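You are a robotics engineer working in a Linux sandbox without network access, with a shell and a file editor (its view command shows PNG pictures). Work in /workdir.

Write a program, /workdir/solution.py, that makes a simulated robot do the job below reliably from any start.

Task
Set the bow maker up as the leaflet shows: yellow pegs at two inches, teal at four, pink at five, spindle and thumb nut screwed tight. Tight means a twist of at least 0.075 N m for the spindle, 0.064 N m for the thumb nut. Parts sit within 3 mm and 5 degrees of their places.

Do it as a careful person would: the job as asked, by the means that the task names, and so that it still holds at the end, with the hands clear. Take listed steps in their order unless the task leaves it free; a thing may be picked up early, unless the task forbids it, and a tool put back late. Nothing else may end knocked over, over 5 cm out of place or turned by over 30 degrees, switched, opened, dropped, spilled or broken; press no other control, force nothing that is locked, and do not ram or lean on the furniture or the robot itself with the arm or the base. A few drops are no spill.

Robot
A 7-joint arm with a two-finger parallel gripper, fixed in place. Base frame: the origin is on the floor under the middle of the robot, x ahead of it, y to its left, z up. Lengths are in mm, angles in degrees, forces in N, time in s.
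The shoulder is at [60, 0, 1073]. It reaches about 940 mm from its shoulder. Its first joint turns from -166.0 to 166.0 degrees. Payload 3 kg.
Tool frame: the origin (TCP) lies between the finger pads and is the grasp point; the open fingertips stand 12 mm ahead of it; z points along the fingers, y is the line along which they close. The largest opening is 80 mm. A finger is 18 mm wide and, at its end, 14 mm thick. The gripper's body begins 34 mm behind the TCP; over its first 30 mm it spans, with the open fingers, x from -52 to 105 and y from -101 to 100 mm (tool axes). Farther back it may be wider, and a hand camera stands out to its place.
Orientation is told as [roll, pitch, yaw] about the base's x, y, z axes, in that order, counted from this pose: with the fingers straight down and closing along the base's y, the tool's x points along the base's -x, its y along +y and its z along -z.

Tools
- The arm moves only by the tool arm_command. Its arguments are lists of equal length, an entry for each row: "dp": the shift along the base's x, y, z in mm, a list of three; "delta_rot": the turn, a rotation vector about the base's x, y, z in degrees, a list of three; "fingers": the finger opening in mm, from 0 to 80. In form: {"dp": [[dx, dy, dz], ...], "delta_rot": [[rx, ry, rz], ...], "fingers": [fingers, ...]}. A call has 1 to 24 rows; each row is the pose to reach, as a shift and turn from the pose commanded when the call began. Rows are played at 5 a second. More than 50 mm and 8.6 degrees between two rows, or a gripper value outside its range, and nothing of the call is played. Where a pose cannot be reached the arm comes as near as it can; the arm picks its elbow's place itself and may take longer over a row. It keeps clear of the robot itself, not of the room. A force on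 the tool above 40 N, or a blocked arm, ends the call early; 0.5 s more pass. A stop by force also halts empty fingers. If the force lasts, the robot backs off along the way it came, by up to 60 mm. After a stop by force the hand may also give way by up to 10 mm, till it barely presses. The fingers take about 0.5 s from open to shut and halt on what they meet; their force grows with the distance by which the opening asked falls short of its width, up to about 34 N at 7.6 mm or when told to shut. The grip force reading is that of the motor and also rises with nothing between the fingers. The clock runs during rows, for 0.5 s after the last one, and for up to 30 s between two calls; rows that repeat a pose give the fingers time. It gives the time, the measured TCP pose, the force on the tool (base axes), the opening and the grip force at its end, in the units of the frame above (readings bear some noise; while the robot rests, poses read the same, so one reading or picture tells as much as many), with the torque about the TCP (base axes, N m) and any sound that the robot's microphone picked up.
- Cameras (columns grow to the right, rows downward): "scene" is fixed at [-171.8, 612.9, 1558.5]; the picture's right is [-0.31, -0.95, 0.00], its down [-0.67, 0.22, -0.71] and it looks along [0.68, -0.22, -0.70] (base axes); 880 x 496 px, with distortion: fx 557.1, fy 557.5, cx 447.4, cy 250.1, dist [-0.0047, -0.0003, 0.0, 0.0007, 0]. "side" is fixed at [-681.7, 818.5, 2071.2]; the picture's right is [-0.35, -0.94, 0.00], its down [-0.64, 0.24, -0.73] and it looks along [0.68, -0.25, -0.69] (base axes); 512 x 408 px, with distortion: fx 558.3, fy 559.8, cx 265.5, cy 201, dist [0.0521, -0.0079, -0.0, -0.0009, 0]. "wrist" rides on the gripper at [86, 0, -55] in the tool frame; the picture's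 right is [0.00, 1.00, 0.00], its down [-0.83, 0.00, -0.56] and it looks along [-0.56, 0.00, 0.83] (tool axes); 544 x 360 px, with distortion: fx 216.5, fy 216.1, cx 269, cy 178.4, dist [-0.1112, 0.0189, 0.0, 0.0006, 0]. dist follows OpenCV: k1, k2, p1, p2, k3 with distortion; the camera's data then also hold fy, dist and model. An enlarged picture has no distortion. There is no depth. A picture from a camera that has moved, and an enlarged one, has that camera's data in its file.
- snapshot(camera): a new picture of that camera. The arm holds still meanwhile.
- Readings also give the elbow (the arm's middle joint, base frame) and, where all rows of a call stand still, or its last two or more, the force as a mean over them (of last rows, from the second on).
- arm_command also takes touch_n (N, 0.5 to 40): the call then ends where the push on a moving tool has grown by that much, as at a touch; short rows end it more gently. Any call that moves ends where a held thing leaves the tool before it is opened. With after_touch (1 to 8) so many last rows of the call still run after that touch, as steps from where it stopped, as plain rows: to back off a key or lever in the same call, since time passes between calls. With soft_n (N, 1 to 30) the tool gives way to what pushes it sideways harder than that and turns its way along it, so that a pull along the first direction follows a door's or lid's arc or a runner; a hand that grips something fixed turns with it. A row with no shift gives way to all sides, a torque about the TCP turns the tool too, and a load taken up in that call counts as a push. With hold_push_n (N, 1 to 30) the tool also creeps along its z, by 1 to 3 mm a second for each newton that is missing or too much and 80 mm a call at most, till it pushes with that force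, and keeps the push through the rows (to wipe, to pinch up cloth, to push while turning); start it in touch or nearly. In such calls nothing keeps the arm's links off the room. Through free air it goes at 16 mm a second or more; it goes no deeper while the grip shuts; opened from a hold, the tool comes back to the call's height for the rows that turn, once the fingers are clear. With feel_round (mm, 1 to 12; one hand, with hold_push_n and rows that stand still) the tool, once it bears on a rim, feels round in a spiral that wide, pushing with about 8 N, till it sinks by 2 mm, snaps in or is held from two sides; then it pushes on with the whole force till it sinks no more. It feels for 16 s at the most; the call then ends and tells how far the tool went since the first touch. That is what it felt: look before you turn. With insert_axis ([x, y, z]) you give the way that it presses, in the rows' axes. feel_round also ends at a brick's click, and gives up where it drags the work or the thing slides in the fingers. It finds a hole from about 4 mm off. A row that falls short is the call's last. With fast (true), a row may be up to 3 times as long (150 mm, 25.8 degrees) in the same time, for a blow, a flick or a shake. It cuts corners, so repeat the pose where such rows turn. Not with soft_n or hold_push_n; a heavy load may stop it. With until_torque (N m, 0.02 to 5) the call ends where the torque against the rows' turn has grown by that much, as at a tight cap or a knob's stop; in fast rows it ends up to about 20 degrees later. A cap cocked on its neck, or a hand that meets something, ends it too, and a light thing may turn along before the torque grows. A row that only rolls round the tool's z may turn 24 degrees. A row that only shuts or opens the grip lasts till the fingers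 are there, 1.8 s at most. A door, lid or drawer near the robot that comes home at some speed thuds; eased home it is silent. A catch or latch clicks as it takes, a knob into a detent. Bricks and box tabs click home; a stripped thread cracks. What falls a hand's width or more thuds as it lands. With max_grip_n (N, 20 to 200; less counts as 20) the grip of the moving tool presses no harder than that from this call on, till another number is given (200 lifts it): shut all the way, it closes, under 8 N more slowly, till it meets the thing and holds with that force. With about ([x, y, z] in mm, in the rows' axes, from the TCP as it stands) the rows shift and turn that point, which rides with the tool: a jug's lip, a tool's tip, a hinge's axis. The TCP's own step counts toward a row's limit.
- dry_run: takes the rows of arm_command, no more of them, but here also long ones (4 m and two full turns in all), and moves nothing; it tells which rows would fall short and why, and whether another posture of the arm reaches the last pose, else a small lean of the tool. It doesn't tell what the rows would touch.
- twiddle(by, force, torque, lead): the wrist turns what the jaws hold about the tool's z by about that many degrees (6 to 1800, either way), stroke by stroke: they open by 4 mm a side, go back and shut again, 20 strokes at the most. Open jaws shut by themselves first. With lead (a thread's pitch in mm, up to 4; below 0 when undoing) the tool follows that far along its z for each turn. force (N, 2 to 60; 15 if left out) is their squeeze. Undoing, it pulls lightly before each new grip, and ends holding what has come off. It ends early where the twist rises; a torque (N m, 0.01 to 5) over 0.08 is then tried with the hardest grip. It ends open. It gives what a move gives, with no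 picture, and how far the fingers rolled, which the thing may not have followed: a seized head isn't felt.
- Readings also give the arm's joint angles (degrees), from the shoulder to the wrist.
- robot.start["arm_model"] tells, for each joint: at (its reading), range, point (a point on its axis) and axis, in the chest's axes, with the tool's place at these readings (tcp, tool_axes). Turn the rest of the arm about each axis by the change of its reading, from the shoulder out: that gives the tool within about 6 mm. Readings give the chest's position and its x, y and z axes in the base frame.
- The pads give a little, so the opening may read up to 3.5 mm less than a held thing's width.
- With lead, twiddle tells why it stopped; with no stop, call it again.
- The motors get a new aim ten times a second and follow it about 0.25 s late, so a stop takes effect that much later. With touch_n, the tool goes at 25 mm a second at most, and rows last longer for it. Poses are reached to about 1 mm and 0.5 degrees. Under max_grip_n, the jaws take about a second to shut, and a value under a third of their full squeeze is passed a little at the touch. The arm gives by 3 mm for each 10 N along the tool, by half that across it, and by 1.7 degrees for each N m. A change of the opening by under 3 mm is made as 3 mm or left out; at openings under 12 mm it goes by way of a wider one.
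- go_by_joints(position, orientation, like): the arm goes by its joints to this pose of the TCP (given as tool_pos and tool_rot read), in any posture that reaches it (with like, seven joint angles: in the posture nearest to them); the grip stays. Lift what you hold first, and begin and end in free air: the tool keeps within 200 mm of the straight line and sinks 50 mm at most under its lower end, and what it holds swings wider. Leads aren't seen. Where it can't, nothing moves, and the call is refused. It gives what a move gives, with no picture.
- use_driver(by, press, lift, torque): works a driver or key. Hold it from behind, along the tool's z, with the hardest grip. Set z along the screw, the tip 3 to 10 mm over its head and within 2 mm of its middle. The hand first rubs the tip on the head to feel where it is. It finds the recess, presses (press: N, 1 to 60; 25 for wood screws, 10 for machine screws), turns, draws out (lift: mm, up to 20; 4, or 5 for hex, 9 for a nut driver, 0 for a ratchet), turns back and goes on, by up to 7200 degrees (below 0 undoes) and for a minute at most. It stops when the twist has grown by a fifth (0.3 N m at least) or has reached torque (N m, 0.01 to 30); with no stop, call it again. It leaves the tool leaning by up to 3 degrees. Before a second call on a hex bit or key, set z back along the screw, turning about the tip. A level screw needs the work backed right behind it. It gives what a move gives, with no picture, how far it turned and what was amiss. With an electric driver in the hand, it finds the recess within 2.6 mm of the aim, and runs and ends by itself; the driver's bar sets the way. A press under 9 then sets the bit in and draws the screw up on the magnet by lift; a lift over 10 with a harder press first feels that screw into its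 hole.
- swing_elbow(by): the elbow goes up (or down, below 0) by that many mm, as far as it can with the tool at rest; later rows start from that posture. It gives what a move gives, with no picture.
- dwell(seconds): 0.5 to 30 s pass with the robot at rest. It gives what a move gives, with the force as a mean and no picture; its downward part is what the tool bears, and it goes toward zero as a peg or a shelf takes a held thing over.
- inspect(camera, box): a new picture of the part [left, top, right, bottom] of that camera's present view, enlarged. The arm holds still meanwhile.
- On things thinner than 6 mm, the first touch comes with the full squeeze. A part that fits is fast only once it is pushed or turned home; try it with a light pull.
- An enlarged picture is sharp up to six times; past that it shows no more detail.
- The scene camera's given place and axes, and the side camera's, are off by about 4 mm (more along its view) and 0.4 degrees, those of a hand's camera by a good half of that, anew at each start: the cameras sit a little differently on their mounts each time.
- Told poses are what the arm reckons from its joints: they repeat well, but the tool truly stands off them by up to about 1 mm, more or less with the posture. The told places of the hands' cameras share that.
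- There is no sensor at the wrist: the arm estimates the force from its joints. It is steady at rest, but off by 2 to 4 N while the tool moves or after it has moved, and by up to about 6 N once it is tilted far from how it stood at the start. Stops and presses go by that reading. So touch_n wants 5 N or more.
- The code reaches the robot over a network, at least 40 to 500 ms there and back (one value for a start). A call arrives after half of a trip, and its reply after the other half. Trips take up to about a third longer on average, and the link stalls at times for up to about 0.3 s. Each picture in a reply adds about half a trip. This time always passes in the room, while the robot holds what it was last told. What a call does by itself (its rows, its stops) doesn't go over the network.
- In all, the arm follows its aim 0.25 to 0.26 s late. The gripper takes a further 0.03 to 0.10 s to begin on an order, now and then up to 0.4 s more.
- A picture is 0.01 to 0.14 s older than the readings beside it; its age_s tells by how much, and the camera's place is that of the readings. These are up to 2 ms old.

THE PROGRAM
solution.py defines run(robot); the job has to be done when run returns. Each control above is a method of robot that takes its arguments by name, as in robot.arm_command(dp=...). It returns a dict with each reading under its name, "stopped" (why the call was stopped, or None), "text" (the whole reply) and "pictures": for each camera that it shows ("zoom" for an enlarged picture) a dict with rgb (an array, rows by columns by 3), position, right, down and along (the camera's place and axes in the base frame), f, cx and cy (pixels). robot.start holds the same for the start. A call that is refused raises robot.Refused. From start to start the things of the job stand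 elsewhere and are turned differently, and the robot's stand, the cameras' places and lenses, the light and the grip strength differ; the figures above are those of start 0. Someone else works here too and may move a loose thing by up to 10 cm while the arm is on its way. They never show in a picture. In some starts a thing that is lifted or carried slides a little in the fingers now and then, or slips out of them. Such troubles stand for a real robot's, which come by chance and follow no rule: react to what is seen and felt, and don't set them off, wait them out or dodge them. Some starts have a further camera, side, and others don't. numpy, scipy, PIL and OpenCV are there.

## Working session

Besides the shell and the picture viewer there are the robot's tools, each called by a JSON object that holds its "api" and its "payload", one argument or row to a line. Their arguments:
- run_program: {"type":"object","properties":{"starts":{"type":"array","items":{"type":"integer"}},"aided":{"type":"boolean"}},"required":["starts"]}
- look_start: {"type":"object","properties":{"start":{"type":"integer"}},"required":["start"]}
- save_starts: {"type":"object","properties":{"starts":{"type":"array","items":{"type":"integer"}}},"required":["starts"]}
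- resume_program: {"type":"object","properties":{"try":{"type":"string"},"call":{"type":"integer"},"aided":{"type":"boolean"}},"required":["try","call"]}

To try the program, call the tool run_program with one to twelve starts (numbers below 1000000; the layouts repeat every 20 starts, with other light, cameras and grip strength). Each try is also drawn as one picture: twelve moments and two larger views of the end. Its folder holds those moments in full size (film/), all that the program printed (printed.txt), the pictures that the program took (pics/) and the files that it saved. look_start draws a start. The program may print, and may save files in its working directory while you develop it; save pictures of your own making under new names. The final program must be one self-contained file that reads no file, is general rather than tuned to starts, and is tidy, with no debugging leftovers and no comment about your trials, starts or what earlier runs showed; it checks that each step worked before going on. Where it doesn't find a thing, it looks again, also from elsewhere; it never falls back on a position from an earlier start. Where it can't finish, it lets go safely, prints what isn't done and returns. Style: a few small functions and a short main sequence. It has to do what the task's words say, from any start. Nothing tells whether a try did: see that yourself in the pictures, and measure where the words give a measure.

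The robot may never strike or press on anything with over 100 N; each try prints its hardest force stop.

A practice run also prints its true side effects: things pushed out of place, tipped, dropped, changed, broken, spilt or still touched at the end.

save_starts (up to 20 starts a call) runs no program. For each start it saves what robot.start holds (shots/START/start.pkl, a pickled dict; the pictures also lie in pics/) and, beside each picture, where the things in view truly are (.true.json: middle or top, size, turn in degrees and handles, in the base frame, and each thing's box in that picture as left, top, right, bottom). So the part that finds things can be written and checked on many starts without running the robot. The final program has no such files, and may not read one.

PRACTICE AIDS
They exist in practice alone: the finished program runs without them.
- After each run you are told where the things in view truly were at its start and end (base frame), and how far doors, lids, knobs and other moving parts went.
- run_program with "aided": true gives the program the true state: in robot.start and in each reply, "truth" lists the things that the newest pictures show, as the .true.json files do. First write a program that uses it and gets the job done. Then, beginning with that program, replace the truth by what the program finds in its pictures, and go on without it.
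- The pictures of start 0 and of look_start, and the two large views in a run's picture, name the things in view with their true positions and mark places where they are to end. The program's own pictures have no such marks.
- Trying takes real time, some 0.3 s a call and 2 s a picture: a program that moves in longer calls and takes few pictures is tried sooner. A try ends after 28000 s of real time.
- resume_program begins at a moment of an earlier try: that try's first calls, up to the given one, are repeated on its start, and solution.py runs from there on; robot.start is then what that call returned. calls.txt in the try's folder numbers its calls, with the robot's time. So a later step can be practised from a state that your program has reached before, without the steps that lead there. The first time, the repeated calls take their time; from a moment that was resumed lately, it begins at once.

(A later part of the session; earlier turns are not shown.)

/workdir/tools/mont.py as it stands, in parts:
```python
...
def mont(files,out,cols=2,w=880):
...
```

```bash
cd /workdir && ls -la . src dev exp tools runs && cat build.sh && cat src/*.py
```

```text
.:
total 64
drwxr-xr-x 11 agent agent 4096 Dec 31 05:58 .
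drwxr-xr-x 22 root  root  4096 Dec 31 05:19 ..
-rwxr-xr-x  1 agent agent  236 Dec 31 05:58 build.sh
drwxr-xr-x  2 agent agent 4096 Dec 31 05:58 dev
drwxr-xr-x  2 agent agent 4096 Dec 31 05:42 exp
drwxr-xr-x  2 agent agent 4096 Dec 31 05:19 pics
drwxr-xr-x 24 agent agent 4096 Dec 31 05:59 runs
drwxr-xr-x 22 agent agent 4096 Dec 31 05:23 shots
-rw-r--r--  1 agent agent 9793 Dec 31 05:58 solution.py
drwxr-xr-x  2 agent agent 4096 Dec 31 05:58 src
drwxr-xr-x  3 agent agent 4096 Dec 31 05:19 start0
drwxr-xr-x  2 agent agent 4096 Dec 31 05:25 tools
drwxr-xr-x  2 agent agent 4096 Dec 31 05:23 v

dev:
total 12
drwxr-xr-x  2 agent agent 4096 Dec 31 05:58 .
drwxr-xr-x 11 agent agent 4096 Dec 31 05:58 ..
-rw-r--r--  1 agent agent 2907 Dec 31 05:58 collect.py

exp:
total 56
drwxr-xr-x  2 agent agent 4096 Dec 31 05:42 .
drwxr-xr-x 11 agent agent 4096 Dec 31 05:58 ..
-rw-r--r--  1 agent agent 1911 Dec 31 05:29 ba.py
-rw-r--r--  1 agent agent 2715 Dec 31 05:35 base.py
-rw-r--r--  1 agent agent 1202 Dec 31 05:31 boards.pkl
-rw-r--r--  1 agent agent 1285 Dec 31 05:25 e1.py
-rw-r--r--  1 agent agent 1661 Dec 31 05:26 e2.py
-rw-r--r--  1 agent agent 1422 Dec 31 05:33 e3.py
-rw-r--r--  1 agent agent  830 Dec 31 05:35 e4.py
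-rw-r--r--  1 agent agent 1620 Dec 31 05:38 e5.py
-rw-r--r--  1 agent agent 1352 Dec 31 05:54 e6.py
-rw-r--r--  1 agent agent 1851 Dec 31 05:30 fb.py
-rw-r--r--  1 agent agent  751 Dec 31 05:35 m0.py
-rw-r--r--  1 agent agent 1455 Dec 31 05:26 vis0.py

runs:
total 96
drwxr-xr-x 24 agent agent 4096 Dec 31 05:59 .
drwxr-xr-x 11 agent agent 4096 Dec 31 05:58 ..
drwxr-xr-x  4 agent agent 4096 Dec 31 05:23 002_start0
drwxr-xr-x  4 agent agent 4096 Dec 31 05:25 003_start0
drwxr-xr-x  4 agent agent 4096 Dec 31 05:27 004_start0
drwxr-xr-x  4 agent agent 4096 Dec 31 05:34 005_start0
drwxr-xr-x  4 agent agent 4096 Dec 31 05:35 006_start0
drwxr-xr-x  4 agent agent 4096 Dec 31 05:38 007_start0
drwxr-xr-x  4 agent agent 4096 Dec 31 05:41 008_start0
drwxr-xr-x  4 agent agent 4096 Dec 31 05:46 009_start0
drwxr-xr-x  4 agent agent 4096 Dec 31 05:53 010_start0
drwxr-xr-x  4 agent agent 4096 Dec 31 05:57 011_start0
drwxr-xr-x  4 agent agent 4096 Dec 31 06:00 012_start1
drwxr-xr-x  4 agent agent 4096 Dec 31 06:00 012_start10
drwxr-xr-x  4 agent agent 4096 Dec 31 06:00 012_start12
drwxr-xr-x  4 agent agent 4096 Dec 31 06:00 012_start14
drwxr-xr-x  4 agent agent 4096 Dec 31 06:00 012_start15
drwxr-xr-x  4 agent agent 4096 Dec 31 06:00 012_start16
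drwxr-xr-x  4 agent agent 4096 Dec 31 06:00 012_start18
drwxr-xr-x  4 agent agent 4096 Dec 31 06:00 012_start2
drwxr-xr-x  4 agent agent 4096 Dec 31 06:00 012_start3
drwxr-xr-x  4 agent agent 4096 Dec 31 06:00 012_start5
drwxr-xr-x  4 agent agent 4096 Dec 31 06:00 012_start6
drwxr-xr-x  4 agent agent 4096 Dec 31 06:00 012_start8

src:
total 16
drwxr-xr-x  2 agent agent 4096 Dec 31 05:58 .
drwxr-xr-x 11 agent agent 4096 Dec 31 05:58 ..
-rw-r--r--  1 agent agent 1847 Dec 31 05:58 10_geometry.py
-rw-r--r--  1 agent agent 2318 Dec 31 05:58 30_view.py

tools:
total 16
drwxr-xr-x  2 agent agent 4096 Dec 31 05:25 .
drwxr-xr-x 11 agent agent 4096 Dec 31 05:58 ..
-rw-r--r--  1 agent agent  579 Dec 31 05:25 lg.py
-rw-r--r--  1 agent agent  595 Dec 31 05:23 mont.py
#!/bin/bash
cd /workdir
python3 - "$@" <<'P'
import sys,glob
parts=[open(f).read().strip('\n') for f in sorted(glob.glob('src/*.py'))+sys.argv[1:]]
open('solution.py','w').write('\n\n\n'.join(parts)+'\n')
P
python3 -c "import solution"
"""Sets the bow maker up as its leaflet shows. Lengths are in mm, angles in degrees."""
import itertools
from dataclasses import dataclass, replace

import cv2
import numpy as np
from scipy.optimize import least_squares
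from scipy.spatial.transform import Rotation


class Failure(Exception):
    """A step did not work."""


# ---------------------------------------------------------------- poses (4 x 4 matrices)

X, Y, Z = np.eye(3)


def pose(place=(0, 0, 0), turn=(0, 0, 0)):
    result = np.eye(4)
    result[:3, :3] = cv2.Rodrigues(np.radians(np.asarray(turn, float)))[0]
    result[:3, 3] = place
    return result


def spin(turn):
    return pose(turn=turn)


def placed(frame, place):
    result = frame.copy()
    result[:3, 3] = place
    return result


def inverse(frame):
    return np.linalg.inv(frame)


def apply(frame, points):
    return np.asarray(points, float) @ frame[:3, :3].T + frame[:3, 3]


def length(vectors):
    return np.linalg.norm(vectors, axis=-1)


def unit(vectors):
    return vectors / np.maximum(length(vectors), 1e-9)[..., None]


def heading(vector):
    return np.degrees(np.arctan2(vector[1], vector[0]))


def wrap(angle):
    return (angle + 180) % 360 - 180


def turn_of(frame):
    return Rotation.from_matrix(frame[:3, :3]).as_rotvec(degrees=True)


def turn_between(start, end):
    """The least turn that takes one direction to another."""
    axis = np.cross(start, end)
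    return unit(axis) * np.degrees(np.arctan2(length(axis), start @ end))


def tilt_of(frame):
    return np.degrees(np.arccos(np.clip(frame[2, 2], -1, 1)))


def grid(xs, ys, z=0.0):
    x, y = np.meshgrid(xs, ys)
    return np.stack([x, y, np.full(x.shape, z)], axis=-1)


def circle(count):
    angles = np.arange(count) * 2 * np.pi / count
    return np.stack([np.cos(angles), np.sin(angles), 0 * angles], axis=-1)
# ---------------------------------------------------------------- pictures

class View:
    """A picture with its camera's pose (axes: right, down, along)."""

    def __init__(self, picture, frame=None):
        self.picture = picture
        self.rgb = np.asarray(picture["rgb"], np.float32)
        self.size = np.array(self.rgb.shape[1::-1])
        self.frame = self.told_frame() if frame is None else frame

    def told_frame(self):
        axes = np.array([self.picture[name] for name in ("right", "down", "along")]).T
        return pose(self.picture["position"], turn_of(axes))

    @property
    def eye(self):
        return self.frame[:3, 3]

    def project(self, points):
        lens = self.picture
        local = (np.asarray(points, float) - self.eye) @ self.frame[:3, :3]
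        flat = local[..., :2] / np.maximum(local[..., 2:], 1e-3)
        if "dist" in lens:
            k1, k2, p1, p2, k3 = lens["dist"]
            flat = np.clip(flat, -9, 9)
            r2 = np.minimum((flat ** 2).sum(-1, keepdims=True), 3.5)
            flat = (flat * (1 + r2 * (k1 + r2 * (k2 + r2 * k3)))
                    + 2 * flat.prod(-1, keepdims=True) * [p1, p2] + (r2 + 2 * flat ** 2) * [p2, p1])
        return flat * [lens["f"], lens.get("fy", lens["f"])] + [lens["cx"], lens["cy"]]

    def scale(self, points):
        """Pixels to the millimetre at these points."""
        return self.picture["f"] / np.maximum((points - self.eye) @ self.frame[:3, 2], 1)

    def contains(self, pixels, border=1):
        return ((pixels >= border) & (pixels <= self.size - 1 - border)).all(-1)

    def box_round(self, points):
        """The part of the picture to enlarge so that it shows these points."""
        pixels = np.clip(self.project(points).reshape(-1, 2), 0, self.size)
        low, high = pixels.min(0), pixels.max(0)
        half = self.size / 2 * np.clip(((high - low) / self.size).max(), 1 / 6, 1)
        middle = np.clip((low + high) / 2, half, self.size - half)
        return [int(round(edge)) for edge in (*(middle - half), *(middle + half))]


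def sample(image, pixels):
    """The image's values at a two-dimensional array of pixel places."""
    pixels = np.clip(pixels, -9, 9000).astype(np.float32)
    return cv2.remap(image, pixels, None, cv2.INTER_LINEAR, borderMode=cv2.BORDER_REPLICATE)
```

```bash
cd /workdir && cat dev/collect.py && cat exp/base.py && cat exp/ba.py && cat tools/lg.py tools/mont.py
```

```text
DOWN = spin(180 * Y)
INCH=25.4
HOLES=INCH*np.array([-5,-4,-3,-2,2,3,4,5])
def search_board(view, height):
    step = 3.0
    plane = grid(np.arange(-900, 1100, step), np.arange(-1000, 1000, step), height)
    pixels = view.project(plane)
    shade = np.log(sample(view.rgb[..., 0], pixels) + 8)
    spots = np.minimum(cv2.morphologyEx(shade, cv2.MORPH_BLACKHAT, np.ones((7, 7))), 0.6) * view.contains(pixels)
    dark = np.array([(u, v) for u in HOLES for v in (0, -35)] + [(0,10.5),(0,-10.5),(-158,5),(-158,-5),(-210,-6)])
    patch = grid(*[np.arange(-86, 87) * step] * 2)
    best = (0, None)
    for yaw in range(0, 360, 3):
        local = apply(spin(-yaw * Z), patch)[..., :2]
        inside = (abs(local - [-50, -6]) < [200, 45]).all(-1)
        marked = length(local[:, :, None] - dark).min(-1) < 6.5
        kernel = marked / marked.sum() - 1.5 * inside / inside.sum()
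        _, score, _, (column, row) = cv2.minMaxLoc(cv2.filter2D(spots, -1, kernel))
        if score > best[0]:
            best = score, pose(plane[row, column], yaw * Z)
    return best
import pickle
def run(robot):
    a=A(robot); a.w={k:robot.start['pictures']['wrist'][k] for k in a.w}
    truth=list(robot.start['truth'])
    for c,p in robot.start['pictures'].items(): a.keep(p,'start',c,robot.start)
    sc,B=search_board(View(robot.start['pictures']['scene']),762); y0=heading(B[:3,1]); a.log[0]['board']=B
    try:
        def lookfrom(P,yaw,dist,ang,tilt=0,roll=0):
            R=down(y0+yaw)@rotv([0,tilt,0])@rotv([roll,0,0]); d=R@[-np.sin(np.radians(ang)),0,np.cos(np.radians(ang))]
            a.move(np.array(P)-d*dist-R@[86,0,-55],R,hold=1)
        for u in(250,-50,-350):
            a.move(apply(B,[u,-90,240]),down(y0),hold=1,step=48); truth+=a.snap(tag='survey')['truth']
            for t in a.log[-1]['truth']:
                q=apply(inverse(B),t['centre'])
                if abs(q[0]-u)<=150 and t['name'] in('spindle','thumb nut','wooden disc','dotted ribbon reel','cork washer'): a.zoom(t['centre'],55,tag='far '+t['name'])
        M=apply(B,[0,-30,0])
        for yaw,d,ang,tl,rl in((0,220,20,0,20),(0,220,20,0,-20),(-75,220,25,0,0),(0,230,25,-25,0),(0,190,20,0,0),(75,220,25,0,0)):
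            lookfrom(M,yaw,d,ang,tl,rl); a.zoom(M,105,tag='cal')
        a.move(R=down(y0),f=0); a.grip(0); a.zoom(a.p-3*Z,17,tag='fing'); a.f=80
        T={t['name']:t for t in truth}; a.log[0]['all']=T
        for n in sorted((n for n in T if n in('spindle','thumb nut','wooden disc','dotted ribbon reel','ribbon guide','peg block')),key=lambda n:apply(inverse(B),T[n]['centre'])[0]):
            q=apply(inverse(B),T[n]['centre']); p=apply(B,[q[0],min(q[1]+40,70),125]); r=length(p[:2]-[60,0])
            if r>770: p[:2]=[60,0]+(p[:2]-[60,0])*770/r
            a.move(p,down(y0),hold=1,step=48); a.zoom(T[n]['centre'],{'spindle':60,'ribbon guide':85,'peg block':100}.get(n,42),tag='near '+n)
    finally: a.dump()
import numpy as np, cv2, pickle
from scipy.spatial.transform import Rotation as Rot
R0=np.diag([-1.,1,-1])
def rotv(v): return Rot.from_rotvec(np.array(v,float),degrees=True).as_matrix()
def down(yaw): return rotv([0,0,yaw])@R0
class A:
    def __init__(s,robot):
        s.r=robot; s.take(robot.start); s.f=min(80,s.last['gripper_width']); s.log=[]
        s.w=dict(f=216.5,fy=216.1,cx=269,cy=178.4,dist=[-0.1112,0.0189,0,0.0006,0])
    def take(s,r):
        if 'tool_pos' in r:
            s.last=r; s.p=np.array(r['tool_pos'],float); s.R=Rot.from_euler('xyz',r['tool_rot'],degrees=True).as_matrix()@R0
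        return r
    def show(s,tag=''):
        r=s.last; print(tag,r['clock'],r['tool_pos'],r['tool_rot'],'F',r['force'],'T',r['ft_torque'],'w',r['gripper_width'],r['gripper_force'],(r['stopped'] or '')[:70],r.get('sound',''))
    def move(s,p=None,R=None,f=None,step=40,rstep=8,hold=0,**k):
        p=s.p if p is None else np.array(p,float); R=s.R if R is None else R
        if f is not None: s.f=f
        while True:
            d=p-s.p; w=Rot.from_matrix(R@s.R.T).as_rotvec(degrees=True)
            n=max(1,int(np.ceil(max(np.linalg.norm(d)/step,np.linalg.norm(w)/rstep))))
            ts=([(i+1)/n for i in range(n)]+[1]*hold)[:24]
            r=s.take(s.r.arm_command(dp=[(d*t).tolist() for t in ts],delta_rot=[(w*t).tolist() for t in ts],fingers=[s.f]*len(ts),**k))
            if n<=24 or r['stopped']: return r
    def grip(s,f,n=1,**k):
        s.f=f; return s.take(s.r.arm_command(dp=[[0,0,0]]*n,delta_rot=[[0,0,0]]*n,fingers=[f]*n,**k))
    def wcam(s):
        return dict(s.w,position=s.p+s.R@[86,0,-55],right=s.R@[0,1,0],down=s.R@[-.827,0,-.562],along=s.R@[-.562,0,.827])
    def zoom(s,P,rad,cam='wrist',tag=''):
        c=s.wcam() if cam=='wrist' else s.r.start['pictures'][cam]
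        M=np.array([c['right'],c['down'],c['along']]); q=M@(np.array(P)-c['position'])
        u=cv2.projectPoints(q[None],np.zeros(3),np.zeros(3),np.array([[c['f'],0,c['cx']],[0,c['fy'],c['cy']],[0,0,1.]]),np.array(c['dist'],float))[0].ravel()
        W,H=(544,360) if cam=='wrist' else c['rgb'].shape[1::-1]
        h=min(H/2,max(H/12,rad*c['f']/q[2])); w=h*W/H
        x=np.clip(u[0],w,W-w); y=np.clip(u[1],h,H-h)
        r=s.r.inspect(camera=cam,box=[int(x-w),int(y-h),int(x+w),int(y+h)])
        return s.keep(r['pictures']['zoom'],tag,cam,r)
    def snap(s,cam='wrist',tag=''):
        r=s.r.snapshot(camera=cam); return s.keep(r['pictures'][cam],tag,cam,r)
    def keep(s,pic,tag,cam,r):
        pic=dict(pic,tag=tag,cam=cam,p=s.p,R=s.R,q=s.last['joint angles'],truth=r.get('truth'),width=s.last['gripper_width']); s.log.append(pic); return pic
    def dump(s): pickle.dump(s.log,open('log.pkl','wb'))
import sys; sys.path[:0]=['tools','exp']
from lg import *
from vis0 import *
np.set_printoptions(precision=2,suppress=True,linewidth=160)
L=[p for n in (3,4) for p in load(n) if p['tag'] in('cal','cal2','board')]; V=[View(p) for p in L]
U=np.array([-5,-4,-3,-2,2,3,4,5])*25.4
marks=np.array([[u,-35.3,0] for u in U]+[[u,-20.3,0] for u in U]); half=[(10,10.6)]*8+[(3,4.3)]*8
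def W(b,m): return b[:3]+m@rotv([0,0,b[3]]).T
def meas(v,b):
    out=[]
    for k,(m,h) in enumerate(zip(marks,half)):
        m=m.copy()
        for it in range(3):
            xs,ys=np.meshgrid(np.arange(-h[0],h[0]+.01,.2),np.arange(-h[1],h[1]+.01,.2)); G=m+np.stack([xs,ys,0*xs],-1); u=v.px(W(b,G))
            if u.min()<0 or u[...,0].max()>543 or u[...,1].max()>357: break
            g=v.at(u)[...,0]; hi=np.percentile(g,75); lo=np.percentile(g,1); w=np.clip(((hi-g)/(hi-lo)-.25)/.5,0,1)
            c=(G*w[...,None]).sum((0,1))/w.sum()
            if k>=8: m=c
        else: out.append((k,v.px(W(b,c))))
    return out
for tool in (False,True):
  for usef in (0,1):
    x=np.r_[549,379,762,-45,np.zeros(7),np.zeros(16)]
    for it in range(3):
        for v in V: v.set(x[4:11],tool)
        O=[meas(v,x[:4]) for v in V]
        def res(x,per=False):
            m=marks.copy(); m[:8,:2]+=x[11:].reshape(8,2); r=[]
            for v,o in zip(V,O):
                if not o: continue
                v.set(x[4:11],tool); P=W(x[:4],m[[k for k,_ in o]]); r.append((v.px(P)-[u for _,u in o])*((P-v.c)@v.M[:,2])[:,None]/v.pic['f'])
            return r if per else np.r_[np.concatenate(r).ravel(),x[10]*(1 if usef else 1e5)]
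        x=least_squares(res,x,loss='soft_l1',f_scale=.3,x_scale='jac').x
    print('tool',tool,x[:10],'f',round(x[10],4),'rms',np.sqrt((res(x)**2).mean()))
    if usef:
        print(np.array([r.mean(0) for r in res(x,True)]).T); print(np.array([r.std(0) for r in res(x,True)]).T)
print(x[11:].reshape(8,2).T)
import sys,pickle,glob,cv2,re
sys.path.insert(0,'/workdir/tools')
from mont import mont
def load(n):
    d=sorted(glob.glob('/workdir/runs/*'))[-1] if n=='last' else glob.glob('/workdir/runs/%03d_*'%int(n))[0]
    return pickle.load(open(d+'/log.pkl','rb'))
if __name__=='__main__':
    L=load(sys.argv[1]); ims=[]
    for i,p in enumerate(L):
        if re.search(sys.argv[2],p['tag']+'#%d#'%i):
            im=p['rgb'][:,:,::-1].copy(); cv2.putText(im,'%d %s'%(i,p['tag']),(4,16),0,.55,(255,255,0),2); ims.append(im)
    mont(ims,sys.argv[3],int(sys.argv[4]),int(sys.argv[5]))
import sys,cv2,numpy as np
def mont(files,out,cols=2,w=880):
    ims=[cv2.imread(f) if isinstance(f,str) else f for f in files]
    ims=[cv2.resize(i,(w,int(i.shape[0]*w/i.shape[1])),interpolation=cv2.INTER_AREA if i.shape[1]>w else cv2.INTER_CUBIC) for i in ims]
    h=max(i.shape[0] for i in ims)
    rows=(len(ims)+cols-1)//cols
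    M=np.zeros((rows*h,cols*w,3),np.uint8)
    for k,i in enumerate(ims):
        M[(k//cols)*h:(k//cols)*h+i.shape[0],(k%cols)*w:(k%cols+1)*w]=i
    cv2.imwrite(out,M)
if __name__=='__main__':
    mont(sys.argv[4:],sys.argv[1],int(sys.argv[2]),int(sys.argv[3]))
```

```bash
cd /workdir && cat > tools/lg.py <<'E'
import sys,pickle,glob,cv2,re
sys.path.insert(0,'/workdir/tools')
from mont import mont
def dirs(n):
    n=str(n)
    if n=='last': n=sorted(glob.glob('/workdir/runs/*'))[-1].split('/')[-1][:3]
    if ':' in n:
        a,b=n.split(':'); return ['/workdir/runs/%03d_start%s'%(int(a),s) for s in b.split(',')]
    return sorted(glob.glob('/workdir/runs/%03d_*'%int(n)),key=lambda d:int(d.split('start')[1]))
def load(n): return pickle.load(open(dirs(n)[0]+'/log.pkl','rb'))
if __name__=='__main__':
    ims=[]
    for d in dirs(sys.argv[1]):
      for i,p in enumerate(pickle.load(open(d+'/log.pkl','rb'))):
        if 'rgb' in p and re.search(sys.argv[2],p['tag']+'#%d#'%i):
            im=p['rgb'][:,:,::-1].copy(); cv2.putText(im,'%s/%d %s'%(d.split('start')[1],i,p['tag']),(4,16),0,.55,(255,255,0),2); ims.append(im)
    mont(ims,sys.argv[3],int(sys.argv[4]),int(sys.argv[5]))
E
python3 tools/lg.py 12:1,2,3,5,6,8 survey v/a.png 3 544; python3 tools/lg.py 12 'near spindle#' v/b.png 4 440
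```

```text
(no output)
```

View /workdir/v/a.png

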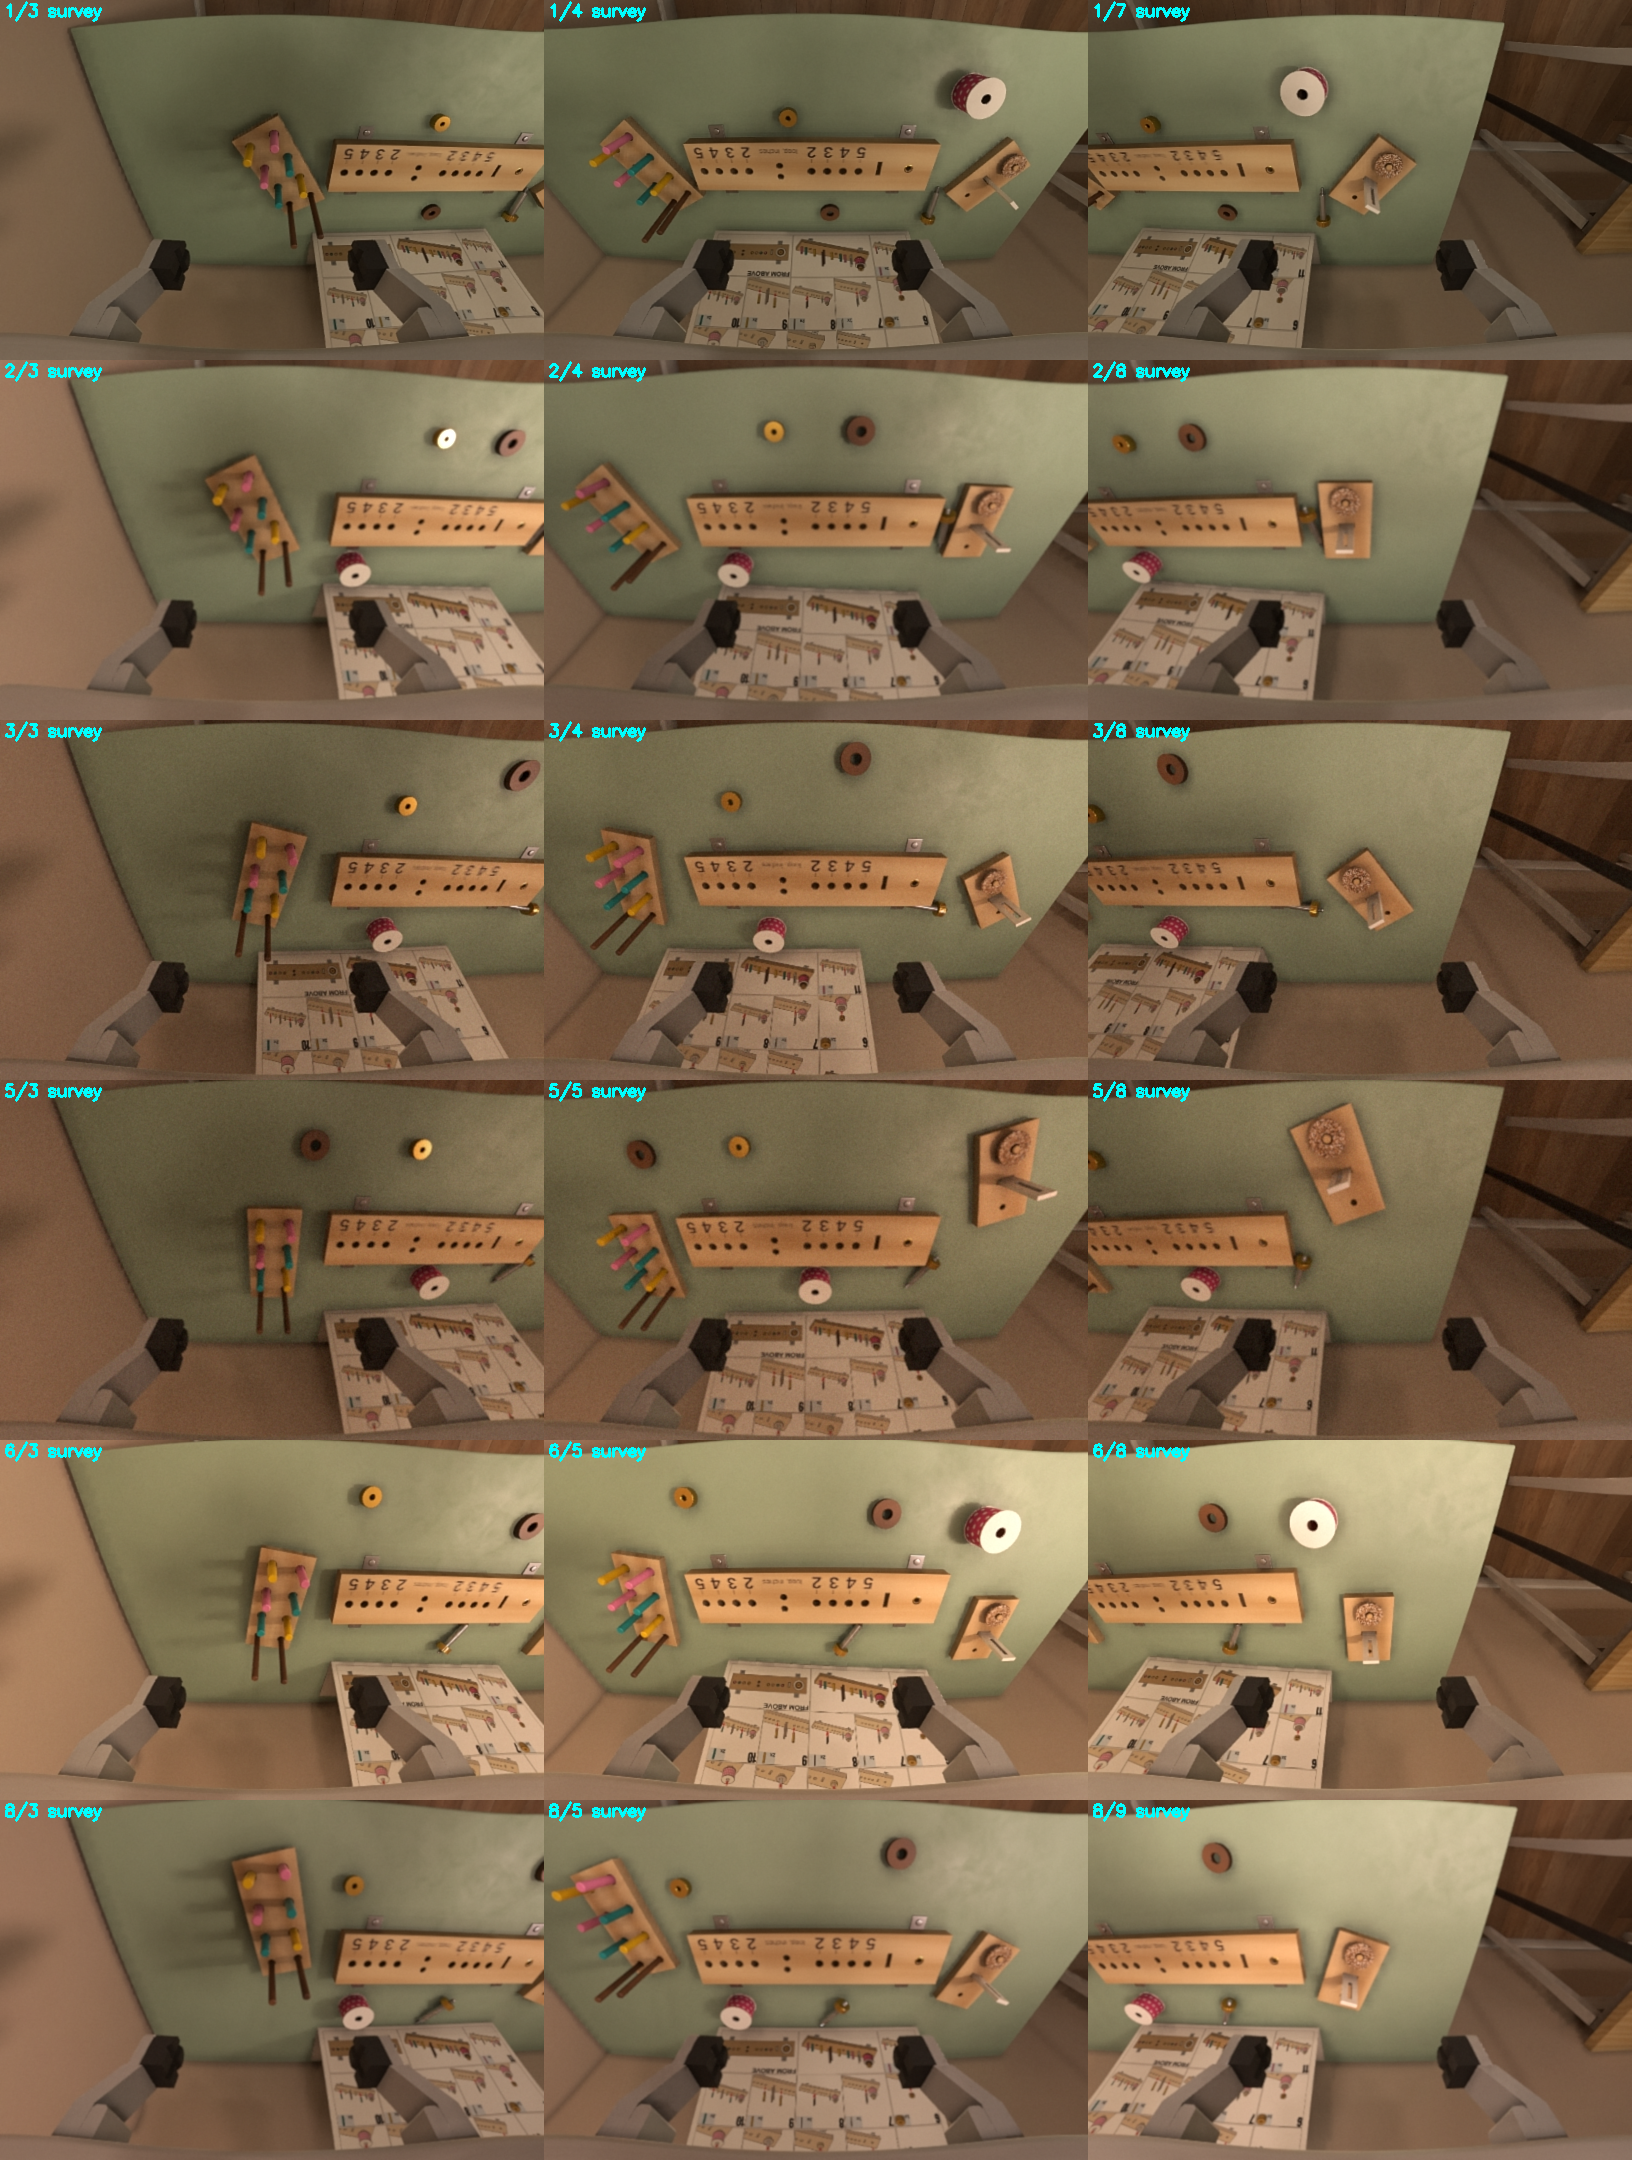

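View /workdir/v/b.png

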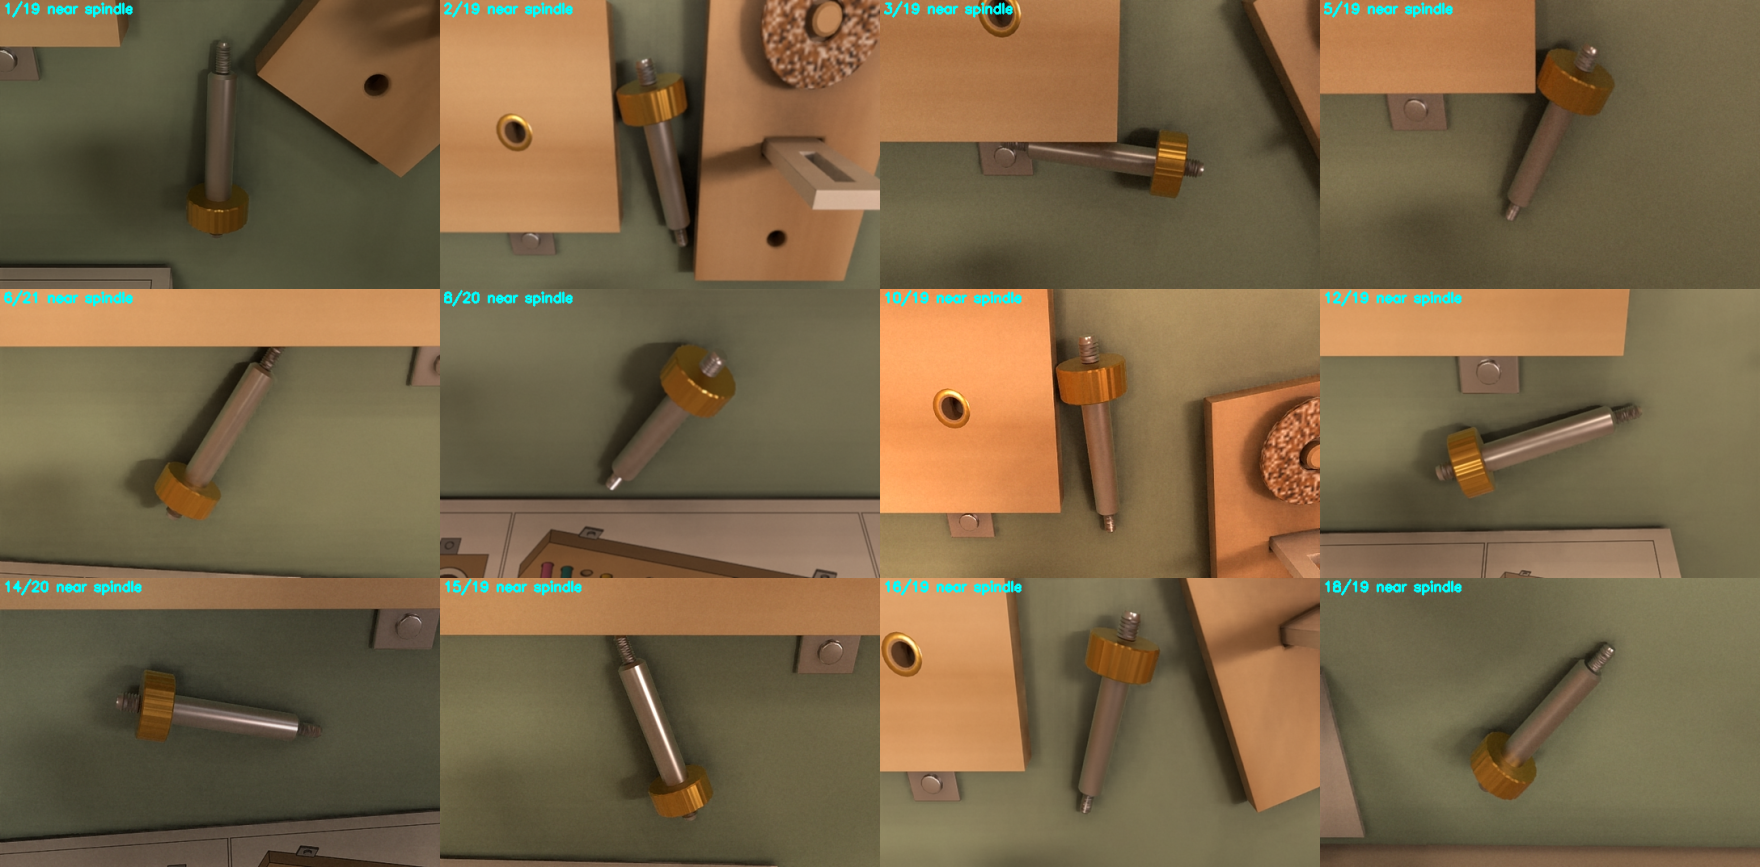

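{"api": "save_starts", "payload": {
  "starts": [20,21,22,23,25,30,42,43,62,63]
}}

```text
shots/20: start.pkl, pics/000_scene.true.json, pics/000_wrist.true.json, pics/000_side.true.json
shots/21: start.pkl, pics/000_scene.true.json, pics/000_wrist.true.json, pics/000_side.true.json
shots/22: start.pkl, pics/000_scene.true.json, pics/000_wrist.true.json, pics/000_side.true.json
shots/23: start.pkl, pics/000_scene.true.json, pics/000_wrist.true.json, pics/000_side.true.json
shots/25: start.pkl, pics/000_scene.true.json, pics/000_wrist.true.json, pics/000_side.true.json
shots/30: start.pkl, pics/000_scene.true.json, pics/000_wrist.true.json, pics/000_side.true.json
shots/42: start.pkl, pics/000_scene.true.json, pics/000_wrist.true.json, pics/000_side.true.json
shots/43: start.pkl, pics/000_scene.true.json, pics/000_wrist.true.json, pics/000_side.true.json
shots/62: start.pkl, pics/000_scene.true.json, pics/000_wrist.true.json, pics/000_side.true.json
shots/63: start.pkl, pics/000_scene.true.json, pics/000_wrist.true.json, pics/000_side.true.json
```

```bash
cd /workdir && python3 tools/lg.py 12:1,2,5,10,14 'near (thumb|wooden|dotted|ribbon g|peg)|fing' v/a.png 6 320
```

```text
(no output)
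```

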